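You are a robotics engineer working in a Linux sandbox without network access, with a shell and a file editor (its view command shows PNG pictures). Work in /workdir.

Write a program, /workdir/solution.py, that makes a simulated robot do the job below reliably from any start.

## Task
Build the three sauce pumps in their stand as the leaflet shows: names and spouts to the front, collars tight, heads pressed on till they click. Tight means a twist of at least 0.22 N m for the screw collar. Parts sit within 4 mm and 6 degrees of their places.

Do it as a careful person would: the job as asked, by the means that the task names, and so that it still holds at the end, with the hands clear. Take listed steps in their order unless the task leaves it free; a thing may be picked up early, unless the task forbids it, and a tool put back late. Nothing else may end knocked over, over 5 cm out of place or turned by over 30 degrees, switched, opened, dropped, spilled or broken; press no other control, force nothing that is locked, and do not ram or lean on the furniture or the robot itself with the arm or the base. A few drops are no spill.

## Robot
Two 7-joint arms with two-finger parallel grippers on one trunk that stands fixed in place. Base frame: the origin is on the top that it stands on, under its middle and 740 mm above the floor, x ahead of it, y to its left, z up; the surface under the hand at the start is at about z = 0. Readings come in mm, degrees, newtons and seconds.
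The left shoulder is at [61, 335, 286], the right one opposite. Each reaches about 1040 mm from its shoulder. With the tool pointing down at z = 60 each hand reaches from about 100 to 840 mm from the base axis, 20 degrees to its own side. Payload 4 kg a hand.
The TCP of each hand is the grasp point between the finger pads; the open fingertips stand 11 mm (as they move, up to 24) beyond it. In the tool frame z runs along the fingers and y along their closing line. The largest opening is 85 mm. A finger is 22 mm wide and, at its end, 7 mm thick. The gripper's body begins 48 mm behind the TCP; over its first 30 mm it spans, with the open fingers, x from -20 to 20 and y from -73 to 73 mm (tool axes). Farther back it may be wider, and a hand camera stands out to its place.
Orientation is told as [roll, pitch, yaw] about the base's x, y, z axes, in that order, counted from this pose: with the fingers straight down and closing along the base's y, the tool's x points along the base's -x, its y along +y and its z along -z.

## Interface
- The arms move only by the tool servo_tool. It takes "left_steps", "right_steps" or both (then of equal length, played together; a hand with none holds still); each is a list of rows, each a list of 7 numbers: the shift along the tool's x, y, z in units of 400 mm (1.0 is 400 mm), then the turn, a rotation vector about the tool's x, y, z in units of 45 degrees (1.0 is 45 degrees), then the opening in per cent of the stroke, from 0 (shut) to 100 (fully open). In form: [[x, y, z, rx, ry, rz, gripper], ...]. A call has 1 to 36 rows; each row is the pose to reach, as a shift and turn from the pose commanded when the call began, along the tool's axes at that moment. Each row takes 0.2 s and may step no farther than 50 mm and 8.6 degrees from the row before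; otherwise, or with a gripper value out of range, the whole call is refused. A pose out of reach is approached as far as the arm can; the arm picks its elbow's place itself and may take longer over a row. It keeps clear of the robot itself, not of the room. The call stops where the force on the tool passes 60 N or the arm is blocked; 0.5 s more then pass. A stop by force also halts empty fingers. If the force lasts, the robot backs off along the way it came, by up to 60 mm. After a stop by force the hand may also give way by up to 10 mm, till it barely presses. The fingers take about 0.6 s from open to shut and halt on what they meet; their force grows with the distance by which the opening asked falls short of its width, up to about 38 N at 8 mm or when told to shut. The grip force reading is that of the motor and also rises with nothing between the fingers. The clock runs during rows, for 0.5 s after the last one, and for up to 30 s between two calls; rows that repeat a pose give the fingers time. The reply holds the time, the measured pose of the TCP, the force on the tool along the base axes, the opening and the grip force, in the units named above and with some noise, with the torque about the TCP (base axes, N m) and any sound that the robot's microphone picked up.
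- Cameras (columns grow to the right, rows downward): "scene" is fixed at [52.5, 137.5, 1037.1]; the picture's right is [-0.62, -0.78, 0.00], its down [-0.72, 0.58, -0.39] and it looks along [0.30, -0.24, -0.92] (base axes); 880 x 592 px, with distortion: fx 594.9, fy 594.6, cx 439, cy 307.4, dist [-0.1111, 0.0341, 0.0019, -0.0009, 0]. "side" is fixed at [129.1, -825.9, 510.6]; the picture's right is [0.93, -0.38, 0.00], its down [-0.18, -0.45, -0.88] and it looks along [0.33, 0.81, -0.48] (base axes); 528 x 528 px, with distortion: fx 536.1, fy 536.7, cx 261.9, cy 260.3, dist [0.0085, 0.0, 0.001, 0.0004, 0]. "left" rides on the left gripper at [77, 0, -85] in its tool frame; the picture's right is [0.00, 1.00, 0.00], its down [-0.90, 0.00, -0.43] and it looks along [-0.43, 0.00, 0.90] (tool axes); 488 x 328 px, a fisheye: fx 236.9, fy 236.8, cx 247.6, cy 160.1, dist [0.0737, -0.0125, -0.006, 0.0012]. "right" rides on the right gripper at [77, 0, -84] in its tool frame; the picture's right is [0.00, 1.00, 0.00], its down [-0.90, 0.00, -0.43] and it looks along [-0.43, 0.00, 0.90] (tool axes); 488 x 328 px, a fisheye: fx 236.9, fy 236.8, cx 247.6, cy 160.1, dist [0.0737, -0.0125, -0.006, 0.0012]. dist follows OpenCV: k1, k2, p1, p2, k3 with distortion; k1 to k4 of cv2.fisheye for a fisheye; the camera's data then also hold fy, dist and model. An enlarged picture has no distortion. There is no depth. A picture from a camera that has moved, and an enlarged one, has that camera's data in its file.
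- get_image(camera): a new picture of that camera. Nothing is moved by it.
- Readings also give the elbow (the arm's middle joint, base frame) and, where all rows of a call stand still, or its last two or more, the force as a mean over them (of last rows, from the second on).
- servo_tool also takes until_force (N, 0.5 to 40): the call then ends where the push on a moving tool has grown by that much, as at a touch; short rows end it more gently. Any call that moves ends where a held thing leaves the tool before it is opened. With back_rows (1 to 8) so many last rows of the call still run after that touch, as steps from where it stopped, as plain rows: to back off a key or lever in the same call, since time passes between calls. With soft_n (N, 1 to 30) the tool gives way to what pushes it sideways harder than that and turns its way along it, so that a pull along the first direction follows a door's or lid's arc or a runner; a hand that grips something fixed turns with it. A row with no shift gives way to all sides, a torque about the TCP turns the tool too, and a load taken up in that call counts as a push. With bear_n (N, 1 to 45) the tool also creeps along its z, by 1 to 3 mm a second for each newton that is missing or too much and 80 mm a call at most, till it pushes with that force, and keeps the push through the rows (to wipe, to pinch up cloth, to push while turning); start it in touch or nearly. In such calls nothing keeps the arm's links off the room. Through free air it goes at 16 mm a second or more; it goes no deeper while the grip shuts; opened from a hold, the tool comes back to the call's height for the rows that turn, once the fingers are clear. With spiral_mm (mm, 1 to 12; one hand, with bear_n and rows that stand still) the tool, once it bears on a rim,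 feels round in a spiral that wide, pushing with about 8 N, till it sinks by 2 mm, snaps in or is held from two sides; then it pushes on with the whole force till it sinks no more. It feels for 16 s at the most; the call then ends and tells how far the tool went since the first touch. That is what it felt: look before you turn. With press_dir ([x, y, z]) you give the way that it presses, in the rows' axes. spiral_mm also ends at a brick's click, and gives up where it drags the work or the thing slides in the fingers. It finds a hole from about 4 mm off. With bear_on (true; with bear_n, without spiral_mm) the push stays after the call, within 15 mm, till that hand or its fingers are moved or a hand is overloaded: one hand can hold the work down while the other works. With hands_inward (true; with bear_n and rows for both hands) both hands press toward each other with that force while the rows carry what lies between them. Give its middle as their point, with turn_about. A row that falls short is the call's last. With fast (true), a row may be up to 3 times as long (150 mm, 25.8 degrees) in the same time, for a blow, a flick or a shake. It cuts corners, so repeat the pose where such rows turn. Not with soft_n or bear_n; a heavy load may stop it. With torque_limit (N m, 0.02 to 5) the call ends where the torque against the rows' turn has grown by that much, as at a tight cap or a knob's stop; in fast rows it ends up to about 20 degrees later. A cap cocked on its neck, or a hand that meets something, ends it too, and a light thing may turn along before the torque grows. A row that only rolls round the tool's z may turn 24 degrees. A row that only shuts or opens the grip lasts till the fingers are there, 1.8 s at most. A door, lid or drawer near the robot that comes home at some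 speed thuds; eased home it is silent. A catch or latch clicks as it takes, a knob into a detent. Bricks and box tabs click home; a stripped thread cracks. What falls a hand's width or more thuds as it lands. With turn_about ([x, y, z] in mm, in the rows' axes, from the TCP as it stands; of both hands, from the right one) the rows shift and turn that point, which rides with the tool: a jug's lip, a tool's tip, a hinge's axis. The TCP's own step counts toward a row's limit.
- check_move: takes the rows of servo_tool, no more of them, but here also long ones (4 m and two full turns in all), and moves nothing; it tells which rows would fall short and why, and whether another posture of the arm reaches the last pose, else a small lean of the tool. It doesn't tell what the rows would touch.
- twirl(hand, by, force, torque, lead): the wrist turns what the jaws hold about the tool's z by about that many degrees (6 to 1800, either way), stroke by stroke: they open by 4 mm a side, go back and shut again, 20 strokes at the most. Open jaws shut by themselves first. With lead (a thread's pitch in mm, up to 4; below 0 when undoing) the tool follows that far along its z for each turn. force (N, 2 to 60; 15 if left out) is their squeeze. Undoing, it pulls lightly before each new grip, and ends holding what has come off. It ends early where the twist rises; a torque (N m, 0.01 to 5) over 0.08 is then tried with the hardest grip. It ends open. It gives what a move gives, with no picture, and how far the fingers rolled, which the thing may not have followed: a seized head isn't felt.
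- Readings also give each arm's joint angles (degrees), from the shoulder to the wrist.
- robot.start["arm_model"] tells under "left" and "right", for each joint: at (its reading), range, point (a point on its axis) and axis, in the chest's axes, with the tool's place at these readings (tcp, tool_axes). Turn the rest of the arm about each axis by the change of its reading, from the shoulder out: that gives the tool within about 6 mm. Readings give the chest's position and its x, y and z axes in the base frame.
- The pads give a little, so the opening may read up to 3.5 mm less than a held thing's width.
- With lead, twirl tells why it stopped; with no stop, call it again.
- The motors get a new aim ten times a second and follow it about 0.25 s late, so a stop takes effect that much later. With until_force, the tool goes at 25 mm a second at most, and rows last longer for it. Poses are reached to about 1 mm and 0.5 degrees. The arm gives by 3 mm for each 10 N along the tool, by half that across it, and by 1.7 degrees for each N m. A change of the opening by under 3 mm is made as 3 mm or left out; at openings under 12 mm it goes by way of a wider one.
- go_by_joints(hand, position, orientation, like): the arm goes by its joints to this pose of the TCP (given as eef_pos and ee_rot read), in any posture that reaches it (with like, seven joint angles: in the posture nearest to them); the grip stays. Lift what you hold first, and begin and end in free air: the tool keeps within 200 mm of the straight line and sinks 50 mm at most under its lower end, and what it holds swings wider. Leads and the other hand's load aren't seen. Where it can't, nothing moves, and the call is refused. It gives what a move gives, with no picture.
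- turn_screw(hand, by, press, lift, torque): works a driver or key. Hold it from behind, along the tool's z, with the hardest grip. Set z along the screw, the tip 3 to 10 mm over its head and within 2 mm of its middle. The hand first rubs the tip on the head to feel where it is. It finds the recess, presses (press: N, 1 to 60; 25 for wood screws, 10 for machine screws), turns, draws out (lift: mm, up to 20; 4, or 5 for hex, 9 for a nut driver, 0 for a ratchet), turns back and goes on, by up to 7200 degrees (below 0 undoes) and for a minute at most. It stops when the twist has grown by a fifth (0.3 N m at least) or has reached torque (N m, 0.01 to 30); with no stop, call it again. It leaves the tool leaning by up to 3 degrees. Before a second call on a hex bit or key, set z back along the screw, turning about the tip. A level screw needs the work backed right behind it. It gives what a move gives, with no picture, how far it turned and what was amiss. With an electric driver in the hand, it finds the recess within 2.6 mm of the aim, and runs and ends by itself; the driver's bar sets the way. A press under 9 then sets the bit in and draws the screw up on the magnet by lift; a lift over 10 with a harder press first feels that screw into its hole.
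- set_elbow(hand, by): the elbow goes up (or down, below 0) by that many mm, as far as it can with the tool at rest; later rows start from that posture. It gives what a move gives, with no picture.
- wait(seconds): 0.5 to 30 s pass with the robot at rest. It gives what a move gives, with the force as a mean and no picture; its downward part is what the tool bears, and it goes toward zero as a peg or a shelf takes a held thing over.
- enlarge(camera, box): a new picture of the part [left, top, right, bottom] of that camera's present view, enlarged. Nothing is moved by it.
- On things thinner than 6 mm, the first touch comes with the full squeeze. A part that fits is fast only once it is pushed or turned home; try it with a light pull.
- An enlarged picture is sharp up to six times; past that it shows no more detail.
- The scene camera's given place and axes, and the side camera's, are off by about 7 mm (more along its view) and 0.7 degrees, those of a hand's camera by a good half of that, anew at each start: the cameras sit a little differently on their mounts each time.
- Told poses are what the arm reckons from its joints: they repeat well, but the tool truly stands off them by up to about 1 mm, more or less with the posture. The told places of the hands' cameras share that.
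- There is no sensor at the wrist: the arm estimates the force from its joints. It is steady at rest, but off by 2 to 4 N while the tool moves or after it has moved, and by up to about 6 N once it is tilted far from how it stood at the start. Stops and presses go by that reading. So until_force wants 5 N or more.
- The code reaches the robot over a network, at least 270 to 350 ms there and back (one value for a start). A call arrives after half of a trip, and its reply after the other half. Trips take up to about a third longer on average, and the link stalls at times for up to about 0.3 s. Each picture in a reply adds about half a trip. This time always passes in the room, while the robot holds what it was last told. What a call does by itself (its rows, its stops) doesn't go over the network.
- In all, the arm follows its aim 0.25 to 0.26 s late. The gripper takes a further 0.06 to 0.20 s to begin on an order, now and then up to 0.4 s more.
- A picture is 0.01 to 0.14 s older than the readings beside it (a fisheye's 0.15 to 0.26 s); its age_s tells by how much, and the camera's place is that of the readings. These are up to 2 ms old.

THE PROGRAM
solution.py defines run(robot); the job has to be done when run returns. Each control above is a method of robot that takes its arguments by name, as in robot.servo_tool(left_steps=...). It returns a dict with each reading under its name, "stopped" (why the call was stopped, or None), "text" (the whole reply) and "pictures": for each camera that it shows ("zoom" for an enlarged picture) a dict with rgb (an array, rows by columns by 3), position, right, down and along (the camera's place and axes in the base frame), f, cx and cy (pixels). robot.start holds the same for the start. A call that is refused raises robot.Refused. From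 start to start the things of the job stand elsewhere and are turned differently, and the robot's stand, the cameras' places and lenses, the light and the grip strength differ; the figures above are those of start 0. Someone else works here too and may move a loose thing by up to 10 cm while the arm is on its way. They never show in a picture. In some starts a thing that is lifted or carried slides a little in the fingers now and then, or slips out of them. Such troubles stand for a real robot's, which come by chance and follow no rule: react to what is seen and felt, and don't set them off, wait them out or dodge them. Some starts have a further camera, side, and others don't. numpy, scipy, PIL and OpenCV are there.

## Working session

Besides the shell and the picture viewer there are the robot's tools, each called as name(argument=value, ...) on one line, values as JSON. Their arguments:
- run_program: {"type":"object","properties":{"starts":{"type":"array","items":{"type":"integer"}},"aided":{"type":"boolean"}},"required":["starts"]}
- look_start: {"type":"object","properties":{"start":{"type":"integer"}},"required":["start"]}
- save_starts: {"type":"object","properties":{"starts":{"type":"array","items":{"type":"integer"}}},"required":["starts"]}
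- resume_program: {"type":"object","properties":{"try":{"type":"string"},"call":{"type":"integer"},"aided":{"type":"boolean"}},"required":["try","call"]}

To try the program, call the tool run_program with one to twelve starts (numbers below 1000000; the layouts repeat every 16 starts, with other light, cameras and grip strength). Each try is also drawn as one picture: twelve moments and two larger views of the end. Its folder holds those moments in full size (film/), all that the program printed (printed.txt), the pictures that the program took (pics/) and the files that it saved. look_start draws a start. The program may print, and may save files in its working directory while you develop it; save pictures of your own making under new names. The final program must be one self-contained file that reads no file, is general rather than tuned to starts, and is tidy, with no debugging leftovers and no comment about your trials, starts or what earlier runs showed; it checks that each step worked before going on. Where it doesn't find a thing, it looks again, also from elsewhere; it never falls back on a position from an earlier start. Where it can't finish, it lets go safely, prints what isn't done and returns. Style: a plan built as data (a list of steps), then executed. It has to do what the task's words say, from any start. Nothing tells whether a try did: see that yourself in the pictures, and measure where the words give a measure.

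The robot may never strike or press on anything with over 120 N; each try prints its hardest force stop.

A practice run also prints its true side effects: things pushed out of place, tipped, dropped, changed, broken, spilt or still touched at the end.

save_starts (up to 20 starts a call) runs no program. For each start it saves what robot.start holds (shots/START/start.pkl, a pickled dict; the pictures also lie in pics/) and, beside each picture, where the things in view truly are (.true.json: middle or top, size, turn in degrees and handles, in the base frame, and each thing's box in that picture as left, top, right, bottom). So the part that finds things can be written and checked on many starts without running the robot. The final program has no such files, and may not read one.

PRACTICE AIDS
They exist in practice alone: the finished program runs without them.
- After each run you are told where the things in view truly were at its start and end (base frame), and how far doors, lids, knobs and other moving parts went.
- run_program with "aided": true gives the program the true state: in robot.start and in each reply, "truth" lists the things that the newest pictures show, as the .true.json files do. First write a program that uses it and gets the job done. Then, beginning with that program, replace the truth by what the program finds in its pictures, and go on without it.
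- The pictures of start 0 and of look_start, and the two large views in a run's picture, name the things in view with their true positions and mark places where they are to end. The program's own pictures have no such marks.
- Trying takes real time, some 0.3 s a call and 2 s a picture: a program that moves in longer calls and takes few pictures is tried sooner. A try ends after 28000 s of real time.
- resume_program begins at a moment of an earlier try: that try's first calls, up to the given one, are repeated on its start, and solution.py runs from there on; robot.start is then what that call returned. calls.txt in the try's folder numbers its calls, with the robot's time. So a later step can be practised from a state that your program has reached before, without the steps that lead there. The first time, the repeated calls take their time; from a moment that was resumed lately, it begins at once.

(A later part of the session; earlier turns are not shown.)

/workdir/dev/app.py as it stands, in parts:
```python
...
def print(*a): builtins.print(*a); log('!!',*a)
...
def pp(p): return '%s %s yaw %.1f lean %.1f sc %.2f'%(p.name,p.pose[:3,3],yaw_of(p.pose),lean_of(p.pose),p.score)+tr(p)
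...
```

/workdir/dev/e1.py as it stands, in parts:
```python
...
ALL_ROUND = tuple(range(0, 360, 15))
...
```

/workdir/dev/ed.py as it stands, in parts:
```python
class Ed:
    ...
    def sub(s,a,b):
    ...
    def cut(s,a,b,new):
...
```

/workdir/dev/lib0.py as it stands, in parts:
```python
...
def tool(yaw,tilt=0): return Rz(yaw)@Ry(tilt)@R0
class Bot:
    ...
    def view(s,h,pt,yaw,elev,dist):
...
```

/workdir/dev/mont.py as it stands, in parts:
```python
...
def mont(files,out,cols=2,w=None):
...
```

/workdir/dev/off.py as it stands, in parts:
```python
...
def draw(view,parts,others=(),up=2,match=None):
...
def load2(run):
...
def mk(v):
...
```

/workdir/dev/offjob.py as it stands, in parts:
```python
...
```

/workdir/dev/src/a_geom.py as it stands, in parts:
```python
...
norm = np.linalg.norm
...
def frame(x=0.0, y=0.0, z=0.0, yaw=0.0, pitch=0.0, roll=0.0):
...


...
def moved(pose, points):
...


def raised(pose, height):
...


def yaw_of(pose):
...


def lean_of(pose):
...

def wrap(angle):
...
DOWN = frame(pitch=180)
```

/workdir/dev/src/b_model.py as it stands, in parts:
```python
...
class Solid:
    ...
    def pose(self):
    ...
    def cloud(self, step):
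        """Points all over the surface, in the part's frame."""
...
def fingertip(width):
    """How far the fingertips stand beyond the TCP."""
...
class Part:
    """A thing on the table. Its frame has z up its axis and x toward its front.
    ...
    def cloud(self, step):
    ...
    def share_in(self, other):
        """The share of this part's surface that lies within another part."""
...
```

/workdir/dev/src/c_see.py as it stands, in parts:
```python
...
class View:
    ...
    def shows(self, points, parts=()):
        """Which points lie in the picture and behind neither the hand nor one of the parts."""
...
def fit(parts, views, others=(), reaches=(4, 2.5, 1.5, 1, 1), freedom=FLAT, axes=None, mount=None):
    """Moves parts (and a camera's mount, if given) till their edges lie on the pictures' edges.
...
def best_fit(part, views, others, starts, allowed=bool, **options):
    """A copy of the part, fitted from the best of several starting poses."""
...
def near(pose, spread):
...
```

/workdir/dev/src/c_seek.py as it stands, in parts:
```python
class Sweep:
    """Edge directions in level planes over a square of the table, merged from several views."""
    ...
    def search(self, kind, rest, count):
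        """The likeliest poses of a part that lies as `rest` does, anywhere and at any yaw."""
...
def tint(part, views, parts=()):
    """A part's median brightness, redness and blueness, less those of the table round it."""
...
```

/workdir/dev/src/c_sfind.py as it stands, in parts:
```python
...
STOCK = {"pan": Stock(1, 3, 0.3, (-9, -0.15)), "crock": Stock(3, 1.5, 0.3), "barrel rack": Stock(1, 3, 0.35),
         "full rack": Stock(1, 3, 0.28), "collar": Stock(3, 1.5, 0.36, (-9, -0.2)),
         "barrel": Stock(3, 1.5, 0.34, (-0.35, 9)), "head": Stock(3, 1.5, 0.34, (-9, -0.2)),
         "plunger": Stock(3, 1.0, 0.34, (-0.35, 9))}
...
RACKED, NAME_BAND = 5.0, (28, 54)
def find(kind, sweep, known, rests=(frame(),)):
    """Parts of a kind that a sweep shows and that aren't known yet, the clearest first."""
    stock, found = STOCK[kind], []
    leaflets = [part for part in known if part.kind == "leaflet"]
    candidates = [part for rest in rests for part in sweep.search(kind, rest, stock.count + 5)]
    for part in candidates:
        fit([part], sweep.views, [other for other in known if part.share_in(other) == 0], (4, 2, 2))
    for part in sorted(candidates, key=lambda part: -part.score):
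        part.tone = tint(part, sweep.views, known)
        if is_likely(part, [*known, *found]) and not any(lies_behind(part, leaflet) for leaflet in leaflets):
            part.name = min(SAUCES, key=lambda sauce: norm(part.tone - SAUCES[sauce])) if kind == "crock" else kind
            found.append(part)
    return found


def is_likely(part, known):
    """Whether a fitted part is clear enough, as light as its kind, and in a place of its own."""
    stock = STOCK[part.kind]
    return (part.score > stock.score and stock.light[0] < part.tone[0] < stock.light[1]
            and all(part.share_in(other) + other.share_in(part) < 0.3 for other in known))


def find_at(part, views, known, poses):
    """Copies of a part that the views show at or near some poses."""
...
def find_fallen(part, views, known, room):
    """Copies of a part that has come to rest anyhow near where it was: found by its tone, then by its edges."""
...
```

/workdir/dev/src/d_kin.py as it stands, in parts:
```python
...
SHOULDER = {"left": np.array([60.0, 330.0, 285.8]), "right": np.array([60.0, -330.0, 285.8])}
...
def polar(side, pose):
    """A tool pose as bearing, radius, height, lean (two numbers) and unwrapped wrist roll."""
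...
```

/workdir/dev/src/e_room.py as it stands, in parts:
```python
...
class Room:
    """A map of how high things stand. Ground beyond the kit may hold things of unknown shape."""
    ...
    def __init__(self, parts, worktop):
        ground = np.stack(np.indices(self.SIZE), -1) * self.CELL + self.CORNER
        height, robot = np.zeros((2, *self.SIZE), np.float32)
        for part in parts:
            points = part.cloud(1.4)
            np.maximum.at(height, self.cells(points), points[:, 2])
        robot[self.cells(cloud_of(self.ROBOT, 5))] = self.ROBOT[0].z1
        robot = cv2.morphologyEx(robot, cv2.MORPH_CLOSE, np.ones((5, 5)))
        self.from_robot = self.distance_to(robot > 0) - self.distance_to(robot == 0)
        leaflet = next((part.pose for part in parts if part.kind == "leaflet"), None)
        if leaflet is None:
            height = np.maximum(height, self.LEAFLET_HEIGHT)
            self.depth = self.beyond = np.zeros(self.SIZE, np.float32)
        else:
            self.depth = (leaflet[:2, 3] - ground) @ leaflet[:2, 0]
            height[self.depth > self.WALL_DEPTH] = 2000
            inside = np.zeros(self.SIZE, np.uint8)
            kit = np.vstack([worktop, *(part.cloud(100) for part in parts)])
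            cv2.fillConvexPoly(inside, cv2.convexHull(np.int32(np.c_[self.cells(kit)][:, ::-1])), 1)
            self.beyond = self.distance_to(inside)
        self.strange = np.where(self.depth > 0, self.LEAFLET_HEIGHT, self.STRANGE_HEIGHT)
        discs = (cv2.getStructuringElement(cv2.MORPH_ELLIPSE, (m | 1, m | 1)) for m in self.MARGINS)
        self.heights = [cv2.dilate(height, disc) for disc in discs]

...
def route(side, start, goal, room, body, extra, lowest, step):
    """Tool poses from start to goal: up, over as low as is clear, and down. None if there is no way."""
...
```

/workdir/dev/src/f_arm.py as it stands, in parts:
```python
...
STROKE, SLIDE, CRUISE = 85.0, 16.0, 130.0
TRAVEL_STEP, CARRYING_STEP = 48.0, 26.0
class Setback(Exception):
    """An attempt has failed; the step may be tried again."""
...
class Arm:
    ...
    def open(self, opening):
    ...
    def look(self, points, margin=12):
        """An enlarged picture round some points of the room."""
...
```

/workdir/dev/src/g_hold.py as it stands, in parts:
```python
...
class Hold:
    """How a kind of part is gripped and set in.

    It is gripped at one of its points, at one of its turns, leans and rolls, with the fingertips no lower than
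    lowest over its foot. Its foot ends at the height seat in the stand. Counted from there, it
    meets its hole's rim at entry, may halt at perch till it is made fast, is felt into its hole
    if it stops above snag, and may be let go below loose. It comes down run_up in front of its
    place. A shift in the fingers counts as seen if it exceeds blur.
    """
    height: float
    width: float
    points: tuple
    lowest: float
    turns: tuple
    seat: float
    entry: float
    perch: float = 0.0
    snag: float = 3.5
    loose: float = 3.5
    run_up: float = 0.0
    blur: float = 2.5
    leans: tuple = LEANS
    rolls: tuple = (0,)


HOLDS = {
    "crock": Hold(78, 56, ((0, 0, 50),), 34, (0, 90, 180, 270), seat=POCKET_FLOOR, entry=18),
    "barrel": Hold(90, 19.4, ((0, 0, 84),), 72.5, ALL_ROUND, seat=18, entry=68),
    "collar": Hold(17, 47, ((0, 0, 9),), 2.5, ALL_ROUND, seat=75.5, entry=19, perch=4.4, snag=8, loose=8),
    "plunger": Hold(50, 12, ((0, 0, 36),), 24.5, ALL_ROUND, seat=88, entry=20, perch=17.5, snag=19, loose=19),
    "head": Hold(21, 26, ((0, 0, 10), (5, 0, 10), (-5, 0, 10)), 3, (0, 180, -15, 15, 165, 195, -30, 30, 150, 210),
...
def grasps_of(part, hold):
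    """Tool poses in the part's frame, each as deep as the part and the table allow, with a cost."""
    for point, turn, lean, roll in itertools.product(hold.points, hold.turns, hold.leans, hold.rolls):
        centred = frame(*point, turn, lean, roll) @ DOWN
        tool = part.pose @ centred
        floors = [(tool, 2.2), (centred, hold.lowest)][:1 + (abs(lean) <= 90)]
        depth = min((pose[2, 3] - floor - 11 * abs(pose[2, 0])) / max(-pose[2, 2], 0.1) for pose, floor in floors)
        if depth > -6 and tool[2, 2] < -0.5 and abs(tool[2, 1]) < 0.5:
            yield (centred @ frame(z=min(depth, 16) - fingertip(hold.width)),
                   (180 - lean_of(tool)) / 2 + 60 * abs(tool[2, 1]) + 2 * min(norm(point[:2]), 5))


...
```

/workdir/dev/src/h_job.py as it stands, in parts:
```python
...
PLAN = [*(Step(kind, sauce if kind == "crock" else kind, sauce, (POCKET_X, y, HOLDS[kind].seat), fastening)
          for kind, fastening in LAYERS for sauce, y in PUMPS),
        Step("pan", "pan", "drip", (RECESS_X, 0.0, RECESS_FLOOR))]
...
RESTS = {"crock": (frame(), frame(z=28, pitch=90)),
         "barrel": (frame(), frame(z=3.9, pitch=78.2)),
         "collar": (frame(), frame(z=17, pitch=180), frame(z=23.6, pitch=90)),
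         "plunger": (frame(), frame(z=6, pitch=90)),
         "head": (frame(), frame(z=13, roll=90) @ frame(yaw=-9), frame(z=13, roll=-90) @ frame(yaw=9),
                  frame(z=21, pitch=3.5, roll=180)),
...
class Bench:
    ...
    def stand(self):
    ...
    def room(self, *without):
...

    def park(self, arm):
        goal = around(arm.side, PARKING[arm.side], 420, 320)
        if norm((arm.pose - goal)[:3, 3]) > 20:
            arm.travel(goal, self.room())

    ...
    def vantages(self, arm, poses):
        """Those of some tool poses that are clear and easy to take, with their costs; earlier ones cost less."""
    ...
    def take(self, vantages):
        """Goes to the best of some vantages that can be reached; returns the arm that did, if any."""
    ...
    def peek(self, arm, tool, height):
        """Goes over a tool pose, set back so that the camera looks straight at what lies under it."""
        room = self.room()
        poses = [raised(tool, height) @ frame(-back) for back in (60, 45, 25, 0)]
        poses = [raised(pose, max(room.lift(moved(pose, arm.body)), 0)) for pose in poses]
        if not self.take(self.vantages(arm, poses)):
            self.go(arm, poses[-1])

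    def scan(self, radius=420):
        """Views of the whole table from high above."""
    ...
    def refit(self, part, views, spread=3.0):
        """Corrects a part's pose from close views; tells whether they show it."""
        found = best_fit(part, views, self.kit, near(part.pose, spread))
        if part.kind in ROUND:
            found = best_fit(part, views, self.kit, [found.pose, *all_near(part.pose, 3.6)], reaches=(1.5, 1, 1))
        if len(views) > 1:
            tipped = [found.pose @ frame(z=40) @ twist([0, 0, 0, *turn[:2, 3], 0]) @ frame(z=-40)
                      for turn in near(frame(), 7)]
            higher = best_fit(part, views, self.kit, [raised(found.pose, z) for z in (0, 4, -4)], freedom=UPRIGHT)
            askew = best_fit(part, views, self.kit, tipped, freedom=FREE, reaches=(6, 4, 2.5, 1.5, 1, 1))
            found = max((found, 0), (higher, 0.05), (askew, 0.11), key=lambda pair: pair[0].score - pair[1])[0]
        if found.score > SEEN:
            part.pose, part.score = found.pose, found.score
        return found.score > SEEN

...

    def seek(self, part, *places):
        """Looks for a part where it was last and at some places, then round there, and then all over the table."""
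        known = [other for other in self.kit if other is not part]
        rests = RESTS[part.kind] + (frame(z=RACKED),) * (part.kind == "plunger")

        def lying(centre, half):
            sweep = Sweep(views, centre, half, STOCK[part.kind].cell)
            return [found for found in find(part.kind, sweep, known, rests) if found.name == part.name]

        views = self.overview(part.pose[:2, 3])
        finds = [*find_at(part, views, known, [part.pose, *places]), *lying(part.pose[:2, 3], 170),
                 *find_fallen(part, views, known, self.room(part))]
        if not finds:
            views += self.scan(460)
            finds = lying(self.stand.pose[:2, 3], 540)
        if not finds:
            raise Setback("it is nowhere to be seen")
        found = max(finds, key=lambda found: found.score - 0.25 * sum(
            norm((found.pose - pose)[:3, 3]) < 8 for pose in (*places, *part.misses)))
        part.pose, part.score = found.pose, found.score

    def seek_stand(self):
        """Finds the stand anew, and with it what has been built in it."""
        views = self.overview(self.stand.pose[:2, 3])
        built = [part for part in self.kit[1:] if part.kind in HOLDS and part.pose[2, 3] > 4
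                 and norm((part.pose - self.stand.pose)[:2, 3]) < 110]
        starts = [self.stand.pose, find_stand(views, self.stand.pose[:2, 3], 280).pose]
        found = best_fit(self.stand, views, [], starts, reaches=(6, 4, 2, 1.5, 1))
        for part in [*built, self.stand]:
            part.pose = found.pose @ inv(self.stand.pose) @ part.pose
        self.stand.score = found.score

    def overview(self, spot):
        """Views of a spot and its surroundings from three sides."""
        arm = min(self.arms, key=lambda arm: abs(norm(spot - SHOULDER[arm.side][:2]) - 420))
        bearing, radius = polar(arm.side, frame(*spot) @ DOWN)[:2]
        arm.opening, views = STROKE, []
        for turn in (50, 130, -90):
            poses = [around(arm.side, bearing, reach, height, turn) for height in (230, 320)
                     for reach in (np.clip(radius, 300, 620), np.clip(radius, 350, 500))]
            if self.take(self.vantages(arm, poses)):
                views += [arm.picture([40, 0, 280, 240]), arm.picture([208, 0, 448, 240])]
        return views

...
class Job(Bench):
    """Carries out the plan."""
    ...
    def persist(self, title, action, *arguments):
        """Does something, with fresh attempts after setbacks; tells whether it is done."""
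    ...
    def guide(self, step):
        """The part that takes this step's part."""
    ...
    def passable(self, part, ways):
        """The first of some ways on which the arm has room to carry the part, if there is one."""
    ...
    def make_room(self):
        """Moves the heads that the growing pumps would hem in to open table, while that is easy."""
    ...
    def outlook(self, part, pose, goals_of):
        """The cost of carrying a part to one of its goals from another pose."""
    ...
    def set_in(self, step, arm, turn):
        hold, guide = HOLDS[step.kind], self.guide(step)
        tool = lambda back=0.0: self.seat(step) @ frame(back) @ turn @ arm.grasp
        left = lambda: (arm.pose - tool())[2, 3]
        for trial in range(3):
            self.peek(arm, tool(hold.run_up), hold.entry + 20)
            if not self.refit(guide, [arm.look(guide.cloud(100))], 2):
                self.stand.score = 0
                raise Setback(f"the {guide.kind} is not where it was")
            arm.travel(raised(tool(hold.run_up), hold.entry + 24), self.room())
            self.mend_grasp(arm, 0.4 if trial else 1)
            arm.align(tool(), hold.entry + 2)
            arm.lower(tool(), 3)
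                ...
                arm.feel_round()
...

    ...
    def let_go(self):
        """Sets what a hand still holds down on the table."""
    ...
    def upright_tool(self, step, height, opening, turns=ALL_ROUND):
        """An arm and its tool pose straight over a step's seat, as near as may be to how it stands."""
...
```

View /workdir/dev/o.png

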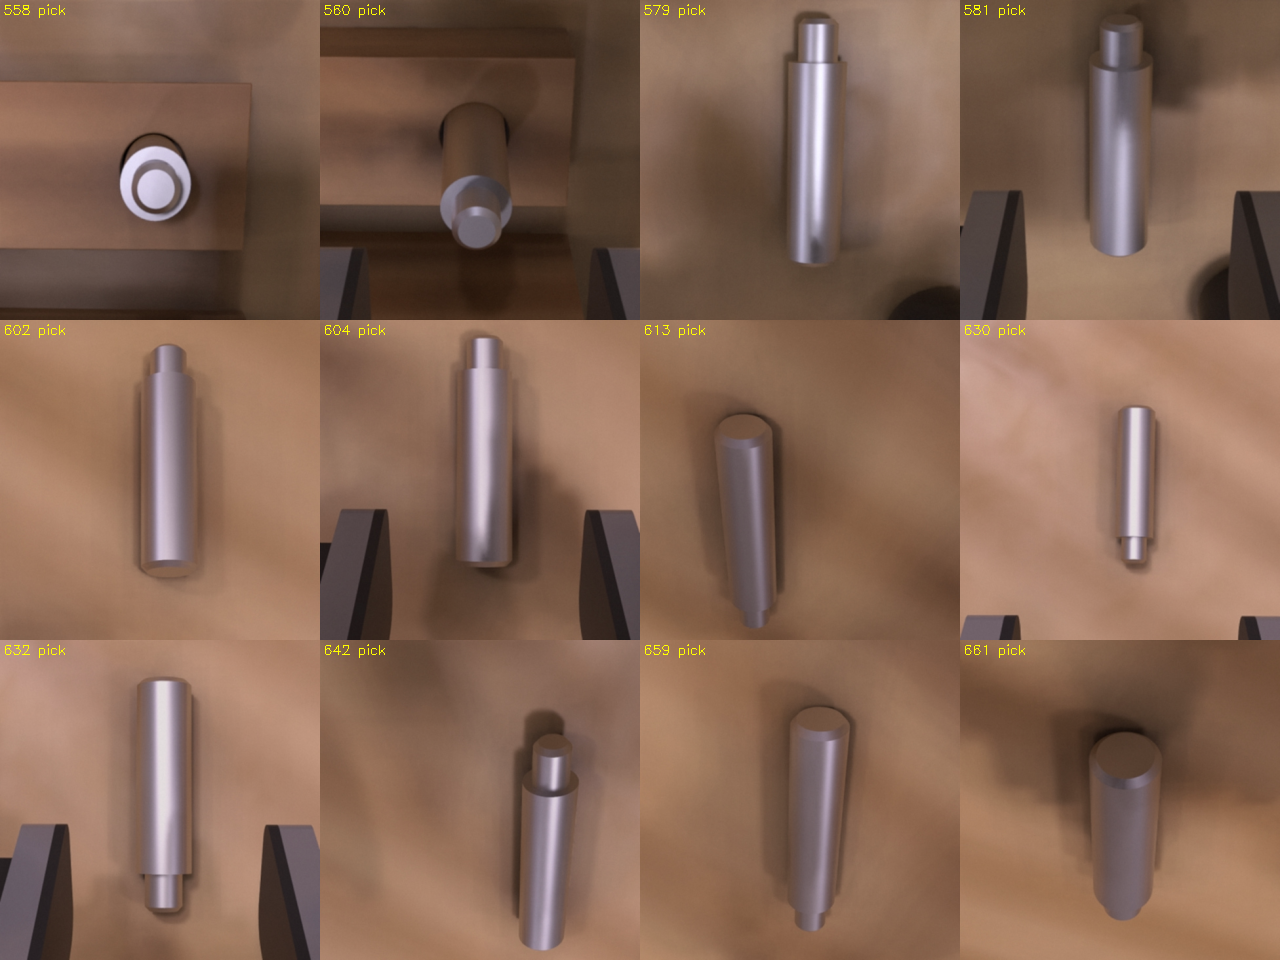

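```bash
cd /workdir/dev; cat ed.py; cat src/a_geom.py; cat > t50.py <<'E'
from offjob import *
import subprocess,re
def trp(w):
    c=[t for t in w.truth if t['name']=='pump plunger' and (t['tilt']>30 or 10<t['foot_top_z'][0]<60)]
    return c[0] if c else None
def err(p,t):
    mid=moved(p.pose,np.array([0,0,25.])); return np.array(t['centre'])-mid
def twins(part):
    return [part.pose @ frame(z=shift) @ flip for shift in (0, 8, -8) for flip in (frame(), frame(z=50, roll=180))]
vs=load2('021_start65')
for idx in ((180,181),(183,184),(193,194),(202,203)):
    ws=[mk(vs[i]) for i in idx]; t=trp(ws[-1]); kit=ws[0].kit
    p=[q for q in kit if q.kind=='plunger' and lean_of(q.pose)>30][0]
    for views in (ws[:1],ws):
        res=[best_fit(p,views,kit,near(s,3)) for s in twins(p)]
        print(idx,len(views),[('%.2f'%r.score,'%.1f'%norm(err(r,t)),'%d'%wrap(t['yaw']-90-yaw_of(r.pose))) for r in res])
E
OMP_NUM_THREADS=1 python t50.py
```

```text
class Ed:
    def __init__(s,name): s.p='/workdir/dev/'+(name if name.startswith('log') else 'src/'+name)+'.py'; s.s=open(s.p).read()
    def __enter__(s): return s
    def __exit__(s,t,*a):
        if t is None: open(s.p,'w').write(s.s)
    def sub(s,a,b):
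        assert a in s.s,a
        s.s=s.s.replace(a,b)
    def cut(s,a,b,new):
        i=s.s.index(a); j=s.s.index(b,i) if b else len(s.s); s.s=s.s[:i]+new+s.s[j:]
"""Builds the three sauce pumps in their stand, as the leaflet shows.

The hand cameras survey the table and fit edge models of the parts to what they see. The
job is a list of steps, one for each part; a step looks again at its part and its place,
picks an arm and a grasp, sets the part in and checks the result by touch and by sight.
Lengths are in mm, angles in degrees, and poses are 4 x 4 matrices in the base frame.
"""
import itertools
from contextlib import suppress
from dataclasses import dataclass, replace
from functools import lru_cache

import cv2
import numpy as np
from scipy import fft, ndimage
from scipy.spatial.transform import Rotation

inv = np.linalg.inv
norm = np.linalg.norm


# ------------------------------------------------------------------------------ geometry

def frame(x=0.0, y=0.0, z=0.0, yaw=0.0, pitch=0.0, roll=0.0):
    (cy, cp, cr), (sy, sp, sr) = (f(np.radians([yaw, pitch, roll])) for f in (np.cos, np.sin))
    return np.array([[cy * cp, cy * sp * sr - sy * cr, cy * sp * cr + sy * sr, x],
                     [sy * cp, sy * sp * sr + cy * cr, sy * sp * cr - cy * sr, y],
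                     [-sp, cp * sr, cp * cr, z],
                     [0.0, 0.0, 0.0, 1.0]])


def twist(motion):
    """The pose made of a shift and a rotation vector."""
    pose = frame(*motion[:3])
    pose[:3, :3] = cv2.Rodrigues(np.radians(np.array(motion[3:], float)))[0]
    return pose


def motion_of(pose):
    return np.r_[pose[:3, 3], Rotation.from_matrix(pose[:3, :3]).as_rotvec(degrees=True)]


def moved(pose, points):
    return points @ pose[:3, :3].T + pose[:3, 3]


def raised(pose, height):
    return frame(z=height) @ pose


def yaw_of(pose):
    return np.degrees(np.arctan2(pose[1, 0], pose[0, 0]))


def lean_of(pose):
    return np.degrees(np.arccos(np.clip(pose[2, 2], -1, 1)))


def wrap(angle):
    return (angle + 180) % 360 - 180


def unit(vectors):
    return vectors / np.maximum(norm(vectors, axis=-1, keepdims=True), 1e-9)


DOWN = frame(pitch=180)
(180, 181) 1 [('0.56', '7.8', '0'), ('0.37', '7.3', '0'), ('0.40', '13.4', '0'), ('0.27', '14.4', '0'), ('0.48', '0.1', '0'), ('0.57', '0.2', '0')]
(180, 181) 2 [('0.52', '7.5', '0'), ('0.37', '7.4', '0'), ('0.40', '13.2', '0'), ('0.29', '13.5', '0'), ('0.46', '0.2', '0'), ('0.57', '0.2', '0')]
(183, 184) 1 [('0.45', '7.4', '0'), ('0.43', '4.9', '0'), ('0.37', '16.6', '0'), ('0.38', '17.0', '0'), ('0.43', '1.0', '0'), ('0.59', '0.5', '0')]
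(183, 184) 2 [('0.48', '7.4', '0'), ('0.42', '4.9', '0'), ('0.36', '12.2', '0'), ('0.36', '14.8', '0'), ('0.40', '1.1', '0'), ('0.57', '0.6', '0')]
(193, 194) 1 [('0.66', '18.1', '1'), ('0.53', '17.9', '1'), ('0.42', '23.0', '1'), ('0.36', '23.2', '1'), ('0.41', '14.9', '1'), ('0.60', '14.6', '1')]
(193, 194) 2 [('0.41', '18.1', '1'), ('0.37', '17.8', '1'), ('0.32', '23.5', '1'), ('0.28', '23.9', '1'), ('0.29', '14.8', '1'), ('0.41', '14.6', '1')]
(202, 203) 1 [('0.54', '14.4', '5'), ('0.59', '10.3', '5'), ('0.40', '18.6', '5'), ('0.43', '20.1', '5'), ('0.47', '11.0', '5'), ('0.70', '8.9', '5')]
(202, 203) 2 [('0.37', '14.9', '5'), ('0.36', '11.4', '5'), ('0.30', '22.5', '5'), ('0.33', '22.6', '5'), ('0.33', '9.9', '5'), ('0.47', '8.8', '5')]
```

```bash
cd /workdir/dev; cat > t51.py <<'E'
from offjob import *
exec(open('t50.py').read().split("vs=load2")[0].split('\n',1)[1])
vs=load2('021_start65'); ims=[]
for idx in ((180,181),(183,184),(192,193),(201,202)):
    ws=[mk(vs[i]) for i in idx]; t=trp(ws[-1]); kit=ws[0].kit
    p=[q for q in kit if q.kind=='plunger' and lean_of(q.pose)>30][0]
    res=[best_fit(p,ws,kit,near(s,3)) for s in twins(p)]
    print(idx,[('%.2f'%r.score,'%.1f'%norm(err(r,t)),'%d'%wrap(t['yaw']-90-yaw_of(r.pose))) for r in res])
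    r=max(res,key=lambda r:r.score)
    for w in ws: ims.append(cv2.resize(draw(w,[r],up=1),(320,320)))
mont(ims,'o.png',4,320)
E
OMP_NUM_THREADS=1 python t51.py
```

```text
(180, 181) [('0.52', '7.5', '0'), ('0.37', '7.4', '0'), ('0.40', '13.2', '0'), ('0.29', '13.5', '0'), ('0.46', '0.2', '0'), ('0.57', '0.2', '0')]
(183, 184) [('0.48', '7.4', '0'), ('0.42', '4.9', '0'), ('0.36', '12.2', '0'), ('0.36', '14.8', '0'), ('0.40', '1.1', '0'), ('0.57', '0.6', '0')]
(192, 193) [('0.62', '1.7', '179'), ('0.51', '1.3', '179'), ('0.41', '8.7', '179'), ('0.35', '9.6', '179'), ('0.38', '5.7', '179'), ('0.56', '6.2', '179')]
(201, 202) [('0.43', '4.8', '-178'), ('0.48', '2.6', '-178'), ('0.39', '11.7', '-178'), ('0.42', '12.5', '-178'), ('0.39', '3.0', '-178'), ('0.65', '1.0', '-178')]
```

View /workdir/dev/o.png

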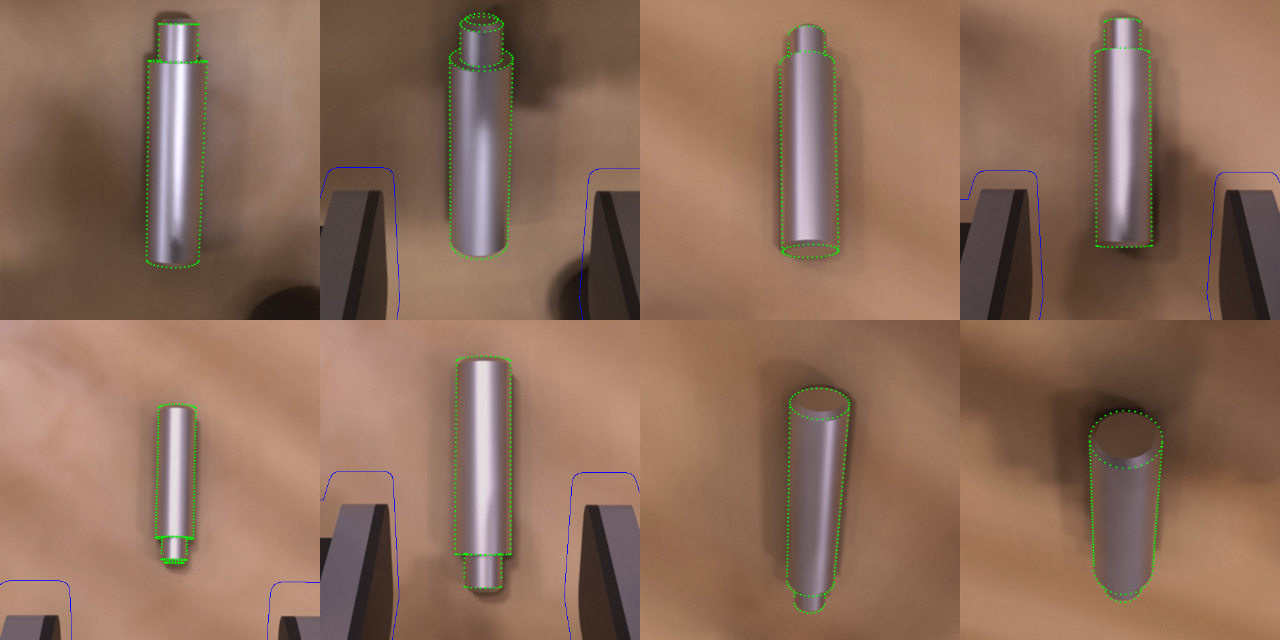

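```bash
cd /workdir/dev; python - <<'E'
from ed import Ed
with Ed('c_sfind') as e:
    e.sub('''    candidates = [part for rest in rests for part in sweep.search(kind, rest, stock.count + 5)]
    for part in candidates:
        fit([part], sweep.views, [other for other in known if part.share_in(other) == 0], (4, 2, 2))
''','''    candidates = [best_fit(part, sweep.views, [other for other in known if part.share_in(other) == 0],
                           look_alikes(part), reaches=(4, 2, 2))
                  for rest in rests for part in sweep.search(kind, rest, stock.count + 5)]
''')
    e.sub('''def is_likely(''','''def look_alikes(part):
    """A part's pose and those it may be mistaken for: a lying plunger's length is all one, but for its stem."""
    if part.kind != "plunger" or lean_of(part.pose) < 60:
        return [part.pose]
    return [part.pose @ frame(z=shift) @ flip for shift in (0, 8, -8) for flip in (frame(), frame(z=50, roll=180))]


def is_likely(''')
with Ed('h_job') as e:
    e.sub('''        found = best_fit(part, views, self.kit, near(part.pose, spread))
''','''        found = best_fit(part, views, self.kit, [start for pose in look_alikes(part) for start in near(pose, spread)])
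''')
E
cat > t52.py <<'E'
from offjob import *
exec(open('t50.py').read().split("vs=load2")[0].split('\n',1)[1])
import sys
for run,groups in (('021_start65',[range(174,180),range(186,192),range(195,201)]),('021_start73',None),('021_start91',[range(182,188)]),('021_start64',[range(138,144)])):
    vs=load2(run)
    if groups is None:
        i=[k for k,v in enumerate(vs) if v['n']>499 and 'seek' in v['tag']][0]; groups=[range(i,i+6)]
    for g in groups:
        ws=[mk(vs[i]) for i in g]; kit=ws[0].kit
        ts=[trp(w) for w in ws]; t=[t for t in ts if t][0]
        p=min([q for q in kit if q.kind=='plunger' and (abs(q.pose[2,3]-88)>3)],key=lambda q:norm(q.pose[:2,3]-t['centre'][:2]))
        known=[q for q in kit if q is not p]
        t0=time.time()
        sw=Sweep(ws,p.pose[:2,3],170,1.0)
        fs=find('plunger',sw,known,RESTS['plunger']+(frame(z=RACKED),))
        t1=time.time(); ff=find_fallen(p,ws,known,Room(known,np.empty((0,3))))
        print(run,g,'true',t['centre'],t['tilt'],'%.0fs %.0fs'%(t1-t0,time.time()-t1))
        for f in fs+ff: print('    ',pp(f),'err %.1f'%norm(err(f,t)),tint(f,ws,known),'fallen' if f in ff else '')
E
OMP_NUM_THREADS=1 python t52.py
```

```text
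021_start65 range(174, 180) true [471.0, -555.0, 6.0] 90 7s 31s
     plunger xyz [ 447.51 -548.97    6.  ] yaw 174.2 lean 90.0 score 0.41 err 3.8 [-0.09 -0.12  0.26] 
     plunger xyz [ 538.52 -589.75   34.49] yaw 173.0 lean 102.1 score 0.37 err 73.6 [ 0.12 -0.25  0.44] fallen
021_start65 range(186, 192) true [464.0, -101.0, 6.0] 90 8s 32s
     plunger xyz [ 546.96 -209.92    6.  ] yaw 90.0 lean 90.0 score 0.53 err 157.5 [ 0.06 -0.2   0.35] 
     plunger xyz [ 444.77 -116.59    6.  ] yaw -151.0 lean 90.0 score 0.37 err 3.6 [-0.1  -0.14  0.27] 
     plunger xyz [ 444.62 -116.95   13.54] yaw -66.3 lean 102.0 score 0.40 err 4.5 [-0.09 -0.09  0.22] fallen
021_start65 range(195, 201) true [463.0, -118.0, 6.0] 90 8s 31s
     plunger xyz [ 444.88 -134.45    6.  ] yaw -148.1 lean 90.0 score 0.39 err 3.6 [-0.12 -0.12  0.25] 
     plunger xyz [ 480.72 -110.65    6.  ] yaw 34.8 lean 90.0 score 0.39 err 7.1 [-0.12 -0.1   0.21] 
     plunger xyz [ 445.28 -134.37    9.07] yaw 120.6 lean 91.3 score 0.43 err 4.6 [-0.12 -0.11  0.24] fallen
021_start73 range(146, 152) true [340.0, -764.0, 6.0] 90 7s 32s
     plunger xyz [ 360.16 -750.46    6.  ] yaw -153.9 lean 90.0 score 0.40 err 2.9 [-0.03 -0.1   0.2 ] 
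021_start91 range(182, 188) true [304.0, -212.0, 6.0] 90 8s 25s
     plunger xyz [ 282.37 -197.59    6.  ] yaw 11.6 lean 90.0 score 0.48 err 47.3 [-0.32 -0.07  0.12] 
     plunger xyz [ 325.87 -199.93    6.  ] yaw 37.7 lean 90.0 score 0.39 err 3.6 [-0.19 -0.05  0.1 ] 
     plunger xyz [ 473.05 -283.6     5.  ] yaw -0.0 lean 0.0 score 0.36 err 185.1 [-0.11  0.08 -0.03] 
021_start64 range(138, 144) true [269.0, -247.0, 43.0] 0 7s 27s
     plunger xyz [130.81 -75.01   6.  ] yaw -121.9 lean 90.0 score 0.58 err 233.3 [-0.34 -0.05  0.13] 
     plunger xyz [ 267.44 -246.52   17.98] yaw 114.5 lean 0.2 score 0.64 err 1.6 [-0.21  0.05 -0.03] fallen
```

```bash
cd /workdir/dev; python - <<'E'
from ed import Ed
with Ed('e_room') as e:
    e.sub('''            kit = np.vstack([worktop, *(part.cloud(100) for part in parts)])
''','''            kit = np.vstack([worktop, *(part.cloud(100) for part in parts if part.kind == "stand" or not len(worktop))])
''')
with Ed('g_hold') as e:
    e.sub('''    lowest over its foot. Its''','''    lowest over its foot as far as span from their middle. Its''')
    e.sub('''    blur: float = 2.5
''','''    blur: float = 2.5
    span: float = 11.0
''')
    e.sub('''Hold(50, 12, ((0, 0, 36),), 24.5, ALL_ROUND, seat=88, entry=20, perch=17.5, snag=19, loose=19)''',
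          '''Hold(50, 12, ((0, 0, 27),), 24.5, ALL_ROUND, seat=88, entry=20, perch=17.5, snag=19, loose=19, span=5)''')
    e.sub('''        floors = [(tool, 2.2), (centred, hold.lowest)][:1 + (abs(lean) <= 90)]
        depth = min((pose[2, 3] - floor - 11 * abs(pose[2, 0])) / max(-pose[2, 2], 0.1) for pose, floor in floors)
''','''        floors = [(tool, 2.2, 11), (centred, hold.lowest, hold.span)][:1 + (abs(lean) <= 90)]
        depth = min((pose[2, 3] - floor - span * abs(pose[2, 0])) / max(-pose[2, 2], 0.1)
                    for pose, floor, span in floors)
''')
with Ed('h_job') as e:
    e.sub('''        poses = [raised(tool, height) @ frame(-back) for back in (60, 45, 25, 0)]
''','''        poses = [raised(tool, height) @ frame(height * max(-tool[2, 0], 0) - back) for back in (60, 45, 25, 0)]
''')
    e.cut('''    def seek(self, part, *places):''','''    def seek_stand(''','''    def seek(self, part, *places):
        """Looks for a part where it was last and at some places, then round there, and then all over the table."""
        known, last = [other for other in self.kit if other is not part], part.pose
        rests = RESTS[part.kind] + (frame(z=RACKED),) * (part.kind == "plunger")
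        views = self.overview(last[:2, 3])
        finds = [*find_at(part, views, known, [last, *places]), *find_fallen(part, views, known, self.room(part))]
        for centre, half in ((last[:2, 3], 170), (self.stand.pose[:2, 3], 540)):
            sweep = Sweep(views, centre, half, STOCK[part.kind].cell)
            finds += [found for found in find(part.kind, sweep, known, rests) if found.name == part.name]
            finds.sort(key=lambda found: 0.25 * sum(norm((found.pose - pose)[:3, 3]) < 8
                                                    for pose in (*places, *part.misses)) - found.score)
            for found in finds[:4]:
                part.pose = found.pose
                if self.inspect(part):
                    return
            part.pose, finds = last, []
            views += self.scan(460) if half < 540 else []
        raise Setback("it is nowhere to be seen")

    def inspect(self, part):
        """Looks closely at a part from two sides and corrects its pose; tells whether it is there."""
        middle, views = part.cloud(100).mean(0), []
        arm, bearing = self.nearest_arm(middle[:2])
        for turns in ((50, 20, -60), (130, 160, 90)):
            poses = [frame(*middle, bearing + turn) @ frame(-45, 0, height) @ DOWN
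                     for height in (100, 150, 220) for turn in turns]
            if self.take(self.vantages(arm, poses)):
                views.append(arm.look(part.cloud(100)))
        return bool(views) and self.refit(part, views, 5)

''')
    e.sub('''        arm = min(self.arms, key=lambda arm: abs(norm(spot - SHOULDER[arm.side][:2]) - 420))
        bearing, radius = polar(arm.side, frame(*spot) @ DOWN)[:2]
        arm.opening, views = STROKE, []
''','''        arm, bearing = self.nearest_arm(spot)
        radius, arm.opening, views = norm(spot - SHOULDER[arm.side][:2]), STROKE, []
''')
    e.sub('''    def park(self, arm):''','''    def nearest_arm(self, spot):
        """The arm that has a spot most nearly in the middle of its reach, and the spot's bearing from it."""
        arm = min(self.arms, key=lambda arm: abs(norm(spot - SHOULDER[arm.side][:2]) - 420))
        return arm, polar(arm.side, frame(*spot) @ DOWN)[0]

    def park(self, arm):''')
    e.sub('''            if not self.refit(guide, [arm.look(guide.cloud(100))], 2):
''','''            view = arm.look(guide.cloud(100))
            if view.shows(guide.cloud(6), [arm.load]).mean() > 0.2 and not self.refit(guide, [view], 2):
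''')
E
grep -n "def attempt" -A28 src/h_job.py | head -5; ls *.py | tr '\n' ' '
```

```text
267:    def attempt(self, step):
268-        part = self.part_for(step)
269-        self.let_go()
270-        if self.stand.score == 0:
271-            self.seek_stand()
app.py e.py e1.py e2.py e3.py e4.py e5.py e6.py ed.py kin.py lib0.py log.py m1.py m2.py mont.py off.py offjob.py res.py show.py state.py t1.py t10.py t11.py t12.py t13.py t14.py t15.py t16.py t17.py t18.py t19.py t2.py t20.py t21.py t22.py t23.py t24.py t25.py t26.py t27.py t28.py t29.py t3.py t30.py t31.py t32.py t33.py t34.py t35.py t36.py t37.py t38.py t39.py t4.py t40.py t41.py t42.py t5.py t50.py t51.py t52.py t6.py t7.py t8.py t9.py t_kin.py v.py x1.py x2.py x3.py 
```

```bash
cd /workdir/dev; python - <<'E'
from ed import Ed
with Ed('h_job') as e:
    e.cut('''    def seek(self, part, *places):''','''    def inspect(''','''    def seek(self, part, *places):
        """Finds a lost part, which may also be at one of some places."""
        last, doubtful = part.pose, (*places, *part.misses)
        for finds in self.sightings(part, places):
            finds.sort(key=lambda found: 0.25 * sum(norm((found.pose - pose)[:3, 3]) < 8 for pose in doubtful)
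                       - found.score)
            for found in finds[:4]:
                part.pose = found.pose
                if self.inspect(part):
                    return
            part.pose = last
        raise Setback("it is nowhere to be seen")

    def sightings(self, part, places):
        """What may be a lost part: first in views round its last place, then in views of the whole table."""
        known = [other for other in self.kit if other is not part]
        rests = RESTS[part.kind] + (frame(z=RACKED),) * (part.kind == "plunger")

        def lying(centre, half):
            sweep = Sweep(views, centre, half, STOCK[part.kind].cell)
            return [found for found in find(part.kind, sweep, known, rests) if found.name == part.name]

        views = self.overview(part.pose[:2, 3])
        yield [*find_at(part, views, known, [part.pose, *places]), *lying(part.pose[:2, 3], 170),
               *find_fallen(part, views, known, self.room(part))]
        views += self.scan(460)
        yield lying(self.stand.pose[:2, 3], 540)

''')
    e.sub('''            if view.shows(guide.cloud(6), [arm.load]).mean() > 0.2 and not self.refit(guide, [view], 2):
''','''            if not self.refit(guide, [view], 2) and view.shows(guide.cloud(6), [arm.load]).mean() > 0.2:
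''')
E
sh mk.sh; cat mk.sh; awk 'length>120{print FILENAME":"FNR": "$0}' src/*.py; python -m pyflakes ../solution.py 2>&1 | head; grep -n "^[^ #].*" -A0 src/h_job.py | head -0; sed -n '/^class Hold/,/^    height/p' src/g_hold.py
```

```text
1753 solution.py
cd /workdir && cat dev/src/*.py "$@" > solution.py && python3 -m py_compile solution.py && wc -l solution.py
src/c_seek.py:55:                 np.add.at(stencil, tuple(np.rint([at.imag, at.real]).astype(int) % self.size), lines[levels == z] * turn ** 2)
src/f_arm.py:94:         poses = route(self.side, self.pose, goal, room, self.body, SLIDE * (far and laden), CRUISE * (far and not laden),
src/g_hold.py:18:     lowest over its foot as far as span from their middle. Its foot ends at the height seat in the stand. Counted from there, it
src/h_job.py:417:             way = self.passable(part, sorted(distinct, key=lambda way: way.cost + self.outlook(part, way.goal, goals_of)))
src/h_job.py:514:         for freedom, slides, swings, doubt in (((1, 2, 5), (0,), (0,), 0), ((0, 1, 2, 5), (0, -4, 4, -8, 8), (0,), 0.12),
src/h_job.py:609:             arm, tool = self.upright_tool(step, hold.lowest + fingertip(hold.width), hold.width + 12, (askew, askew + 180))
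python3.13: No module named pyflakes
class Hold:
    """How a kind of part is gripped and set in.

    It is gripped at one of its points, at one of its turns, leans and rolls, with the fingertips no lower than
    lowest over its foot as far as span from their middle. Its foot ends at the height seat in the stand. Counted from there, it
    meets its hole's rim at entry, may halt at perch till it is made fast, is felt into its hole
    if it stops above snag, and may be let go below loose. It comes down run_up in front of its
    place. A shift in the fingers counts as seen if it exceeds blur.
    """
    height: float
```

```bash
cd /workdir/dev; python - <<'E'
from ed import Ed
with Ed('c_seek') as e:
    e.sub('''                np.add.at(stencil, tuple(np.rint([at.imag, at.real]).astype(int) % self.size), lines[levels == z] * turn ** 2)
''','''                cells = tuple(np.rint([at.imag, at.real]).astype(int) % self.size)
                np.add.at(stencil, cells, lines[levels == z] * turn ** 2)
''')
with Ed('f_arm') as e:
    e.sub('''        poses = route(self.side, self.pose, goal, room, self.body, SLIDE * (far and laden), CRUISE * (far and not laden),
                      CARRYING_STEP if laden else TRAVEL_STEP)
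''','''        poses = route(self.side, self.pose, goal, room, self.body, SLIDE * (far and laden),
                      CRUISE * (far and not laden), CARRYING_STEP if laden else TRAVEL_STEP)
''')
with Ed('g_hold') as e:
    e.cut('''    """How a kind of part is gripped and set in.''','''    height: float''','''    """How a kind of part is gripped and set in.

    It is gripped at one of its points, at one of its turns, leans and rolls. Within span of their
    middle, the fingertips stay at least lowest over its foot. Its foot ends at the height seat in
    the stand. Counted from there, it meets its hole's rim at entry, may halt at perch till it is
    made fast, is felt into its hole if it stops above snag, and may be let go below loose. It comes
    down run_up in front of its place. A shift in the fingers counts as seen if it exceeds blur.
    """
''')
with Ed('h_job') as e:
    e.sub('''            distinct = {id(way.goal): way for way in reversed(ways)}.values()
            way = self.passable(part, sorted(distinct, key=lambda way: way.cost + self.outlook(part, way.goal, goals_of)))
''','''            distinct = {id(way.goal): way for way in reversed(ways)}.values()
            ways = sorted(distinct, key=lambda way: way.cost + self.outlook(part, way.goal, goals_of))
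            way = self.passable(part, ways)
''')
    e.sub('''        for freedom, slides, swings, doubt in (((1, 2, 5), (0,), (0,), 0), ((0, 1, 2, 5), (0, -4, 4, -8, 8), (0,), 0.12),
                                               ((0, 1, 2, 4), (0, -6, 6), (0, -13, 13), 0.2)):
''','''        for freedom, slides, swings, doubt in SLIPS:
''')
    e.sub('''GUIDES = {''','''# How a part can shift between the pads: degrees of freedom, slides, swings, and by how much its fit must be better.
SLIPS = (((1, 2, 5), (0,), (0,), 0),
         ((0, 1, 2, 5), (0, -4, 4, -8, 8), (0,), 0.12),
         ((0, 1, 2, 4), (0, -6, 6), (0, -13, 13), 0.2))

GUIDES = {''')
    e.sub('''            arm, tool = self.upright_tool(step, hold.lowest + fingertip(hold.width), hold.width + 12, (askew, askew + 180))
            arm.opening = hold.width + 12
''','''            height, opening = hold.lowest + fingertip(hold.width), hold.width + 12
            arm, tool = self.upright_tool(step, height, opening, (askew, askew + 180))
            arm.opening = opening
''')
    e.cut('''def run(robot):''',None,'''    def withdraw(self):
        self.let_go()
        for arm in self.arms:
            self.park(arm)


def run(robot):
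    job, todo = Job(robot), list(PLAN)
    if job.persist("finding the kit", job.survey):
        job.make_room()
        while todo and job.persist(todo[0], job.attempt, todo[0]):
            todo.pop(0)
    job.persist("clearing the hands", job.withdraw)
    print("Not done: " + ", ".join(map(str, todo)) if todo else "All three pumps are built.")
''')
    e.sub('''degrees off")


    def withdraw''','''degrees off")

    def withdraw''')
E
sh mk.sh dev/log.py; awk 'length>120{print FILENAME":"FNR": "$0}' src/*.py; cat > t53.py <<'E'
from offjob import *
p=Part('plunger',frame(400,0,6,30,90))
for g,c in grasps_of(p,HOLDS['plunger']):
    t=p.pose@g
    if abs(t[2,1])<0.05: print(round(180-lean_of(g)),'tilt %.0f'%(180-lean_of(t)),'tip',moved(g,np.array([[-11,0,24.5],[11,0,24.5]])).round(1).tolist(),round(c))
p=Part('plunger',frame(400,0,5,30))
for g,c in grasps_of(p,replace(HOLDS['plunger'],turns=(0,))):
    print(round(180-lean_of(g)),'tip',moved(g,np.array([[-11,0,24.5],[11,0,24.5]])).round(1).tolist(),round(c))
E
python t53.py
```

```text
1836 solution.py
45 tilt 45 tip [[3.8, 0.0, 38.8], [-11.8, 0.0, 23.2]] 22
57 tilt 33 tip [[3.4, 0.0, 37.9], [-8.6, 0.0, 19.5]] 16
123 tilt 33 tip [[-8.2, 0.0, 34.8], [3.8, 0.0, 16.4]] 16
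135 tilt 45 tip [[-11.8, 0.0, 30.8], [3.8, 0.0, 15.2]] 22
45 tilt 45 tip [[-11.8, 0.0, 23.2], [3.8, -0.0, 38.8]] 23
57 tilt 33 tip [[-8.6, 0.0, 19.5], [3.4, -0.0, 37.9]] 17
123 tilt 33 tip [[3.8, -0.0, 16.4], [-8.2, 0.0, 34.8]] 16
135 tilt 45 tip [[3.8, -0.0, 15.2], [-11.8, 0.0, 30.8]] 22
0 tip [[11.0, 0.0, 24.5], [-11.0, 0.0, 24.5]] 0
12 tip [[10.4, 0.0, 23.3], [-11.1, 0.0, 27.8]] 6
12 tip [[11.1, 0.0, 27.8], [-10.4, 0.0, 23.3]] 6
24 tip [[9.8, 0.0, 22.1], [-10.3, 0.0, 31.0]] 12
24 tip [[10.3, 0.0, 31.0], [-9.8, 0.0, 22.1]] 12
36 tip [[9.2, 0.0, 21.0], [-8.6, 0.0, 33.9]] 18
36 tip [[8.6, 0.0, 33.9], [-9.2, 0.0, 21.0]] 18
45 tip [[8.8, 0.0, 20.3], [-6.7, 0.0, 35.8]] 22
45 tip [[6.7, 0.0, 35.8], [-8.8, 0.0, 20.3]] 22
57 tip [[8.6, 0.0, 19.5], [-3.4, 0.0, 37.9]] 28
57 tip [[3.4, 0.0, 37.9], [-8.6, 0.0, 19.5]] 29
```

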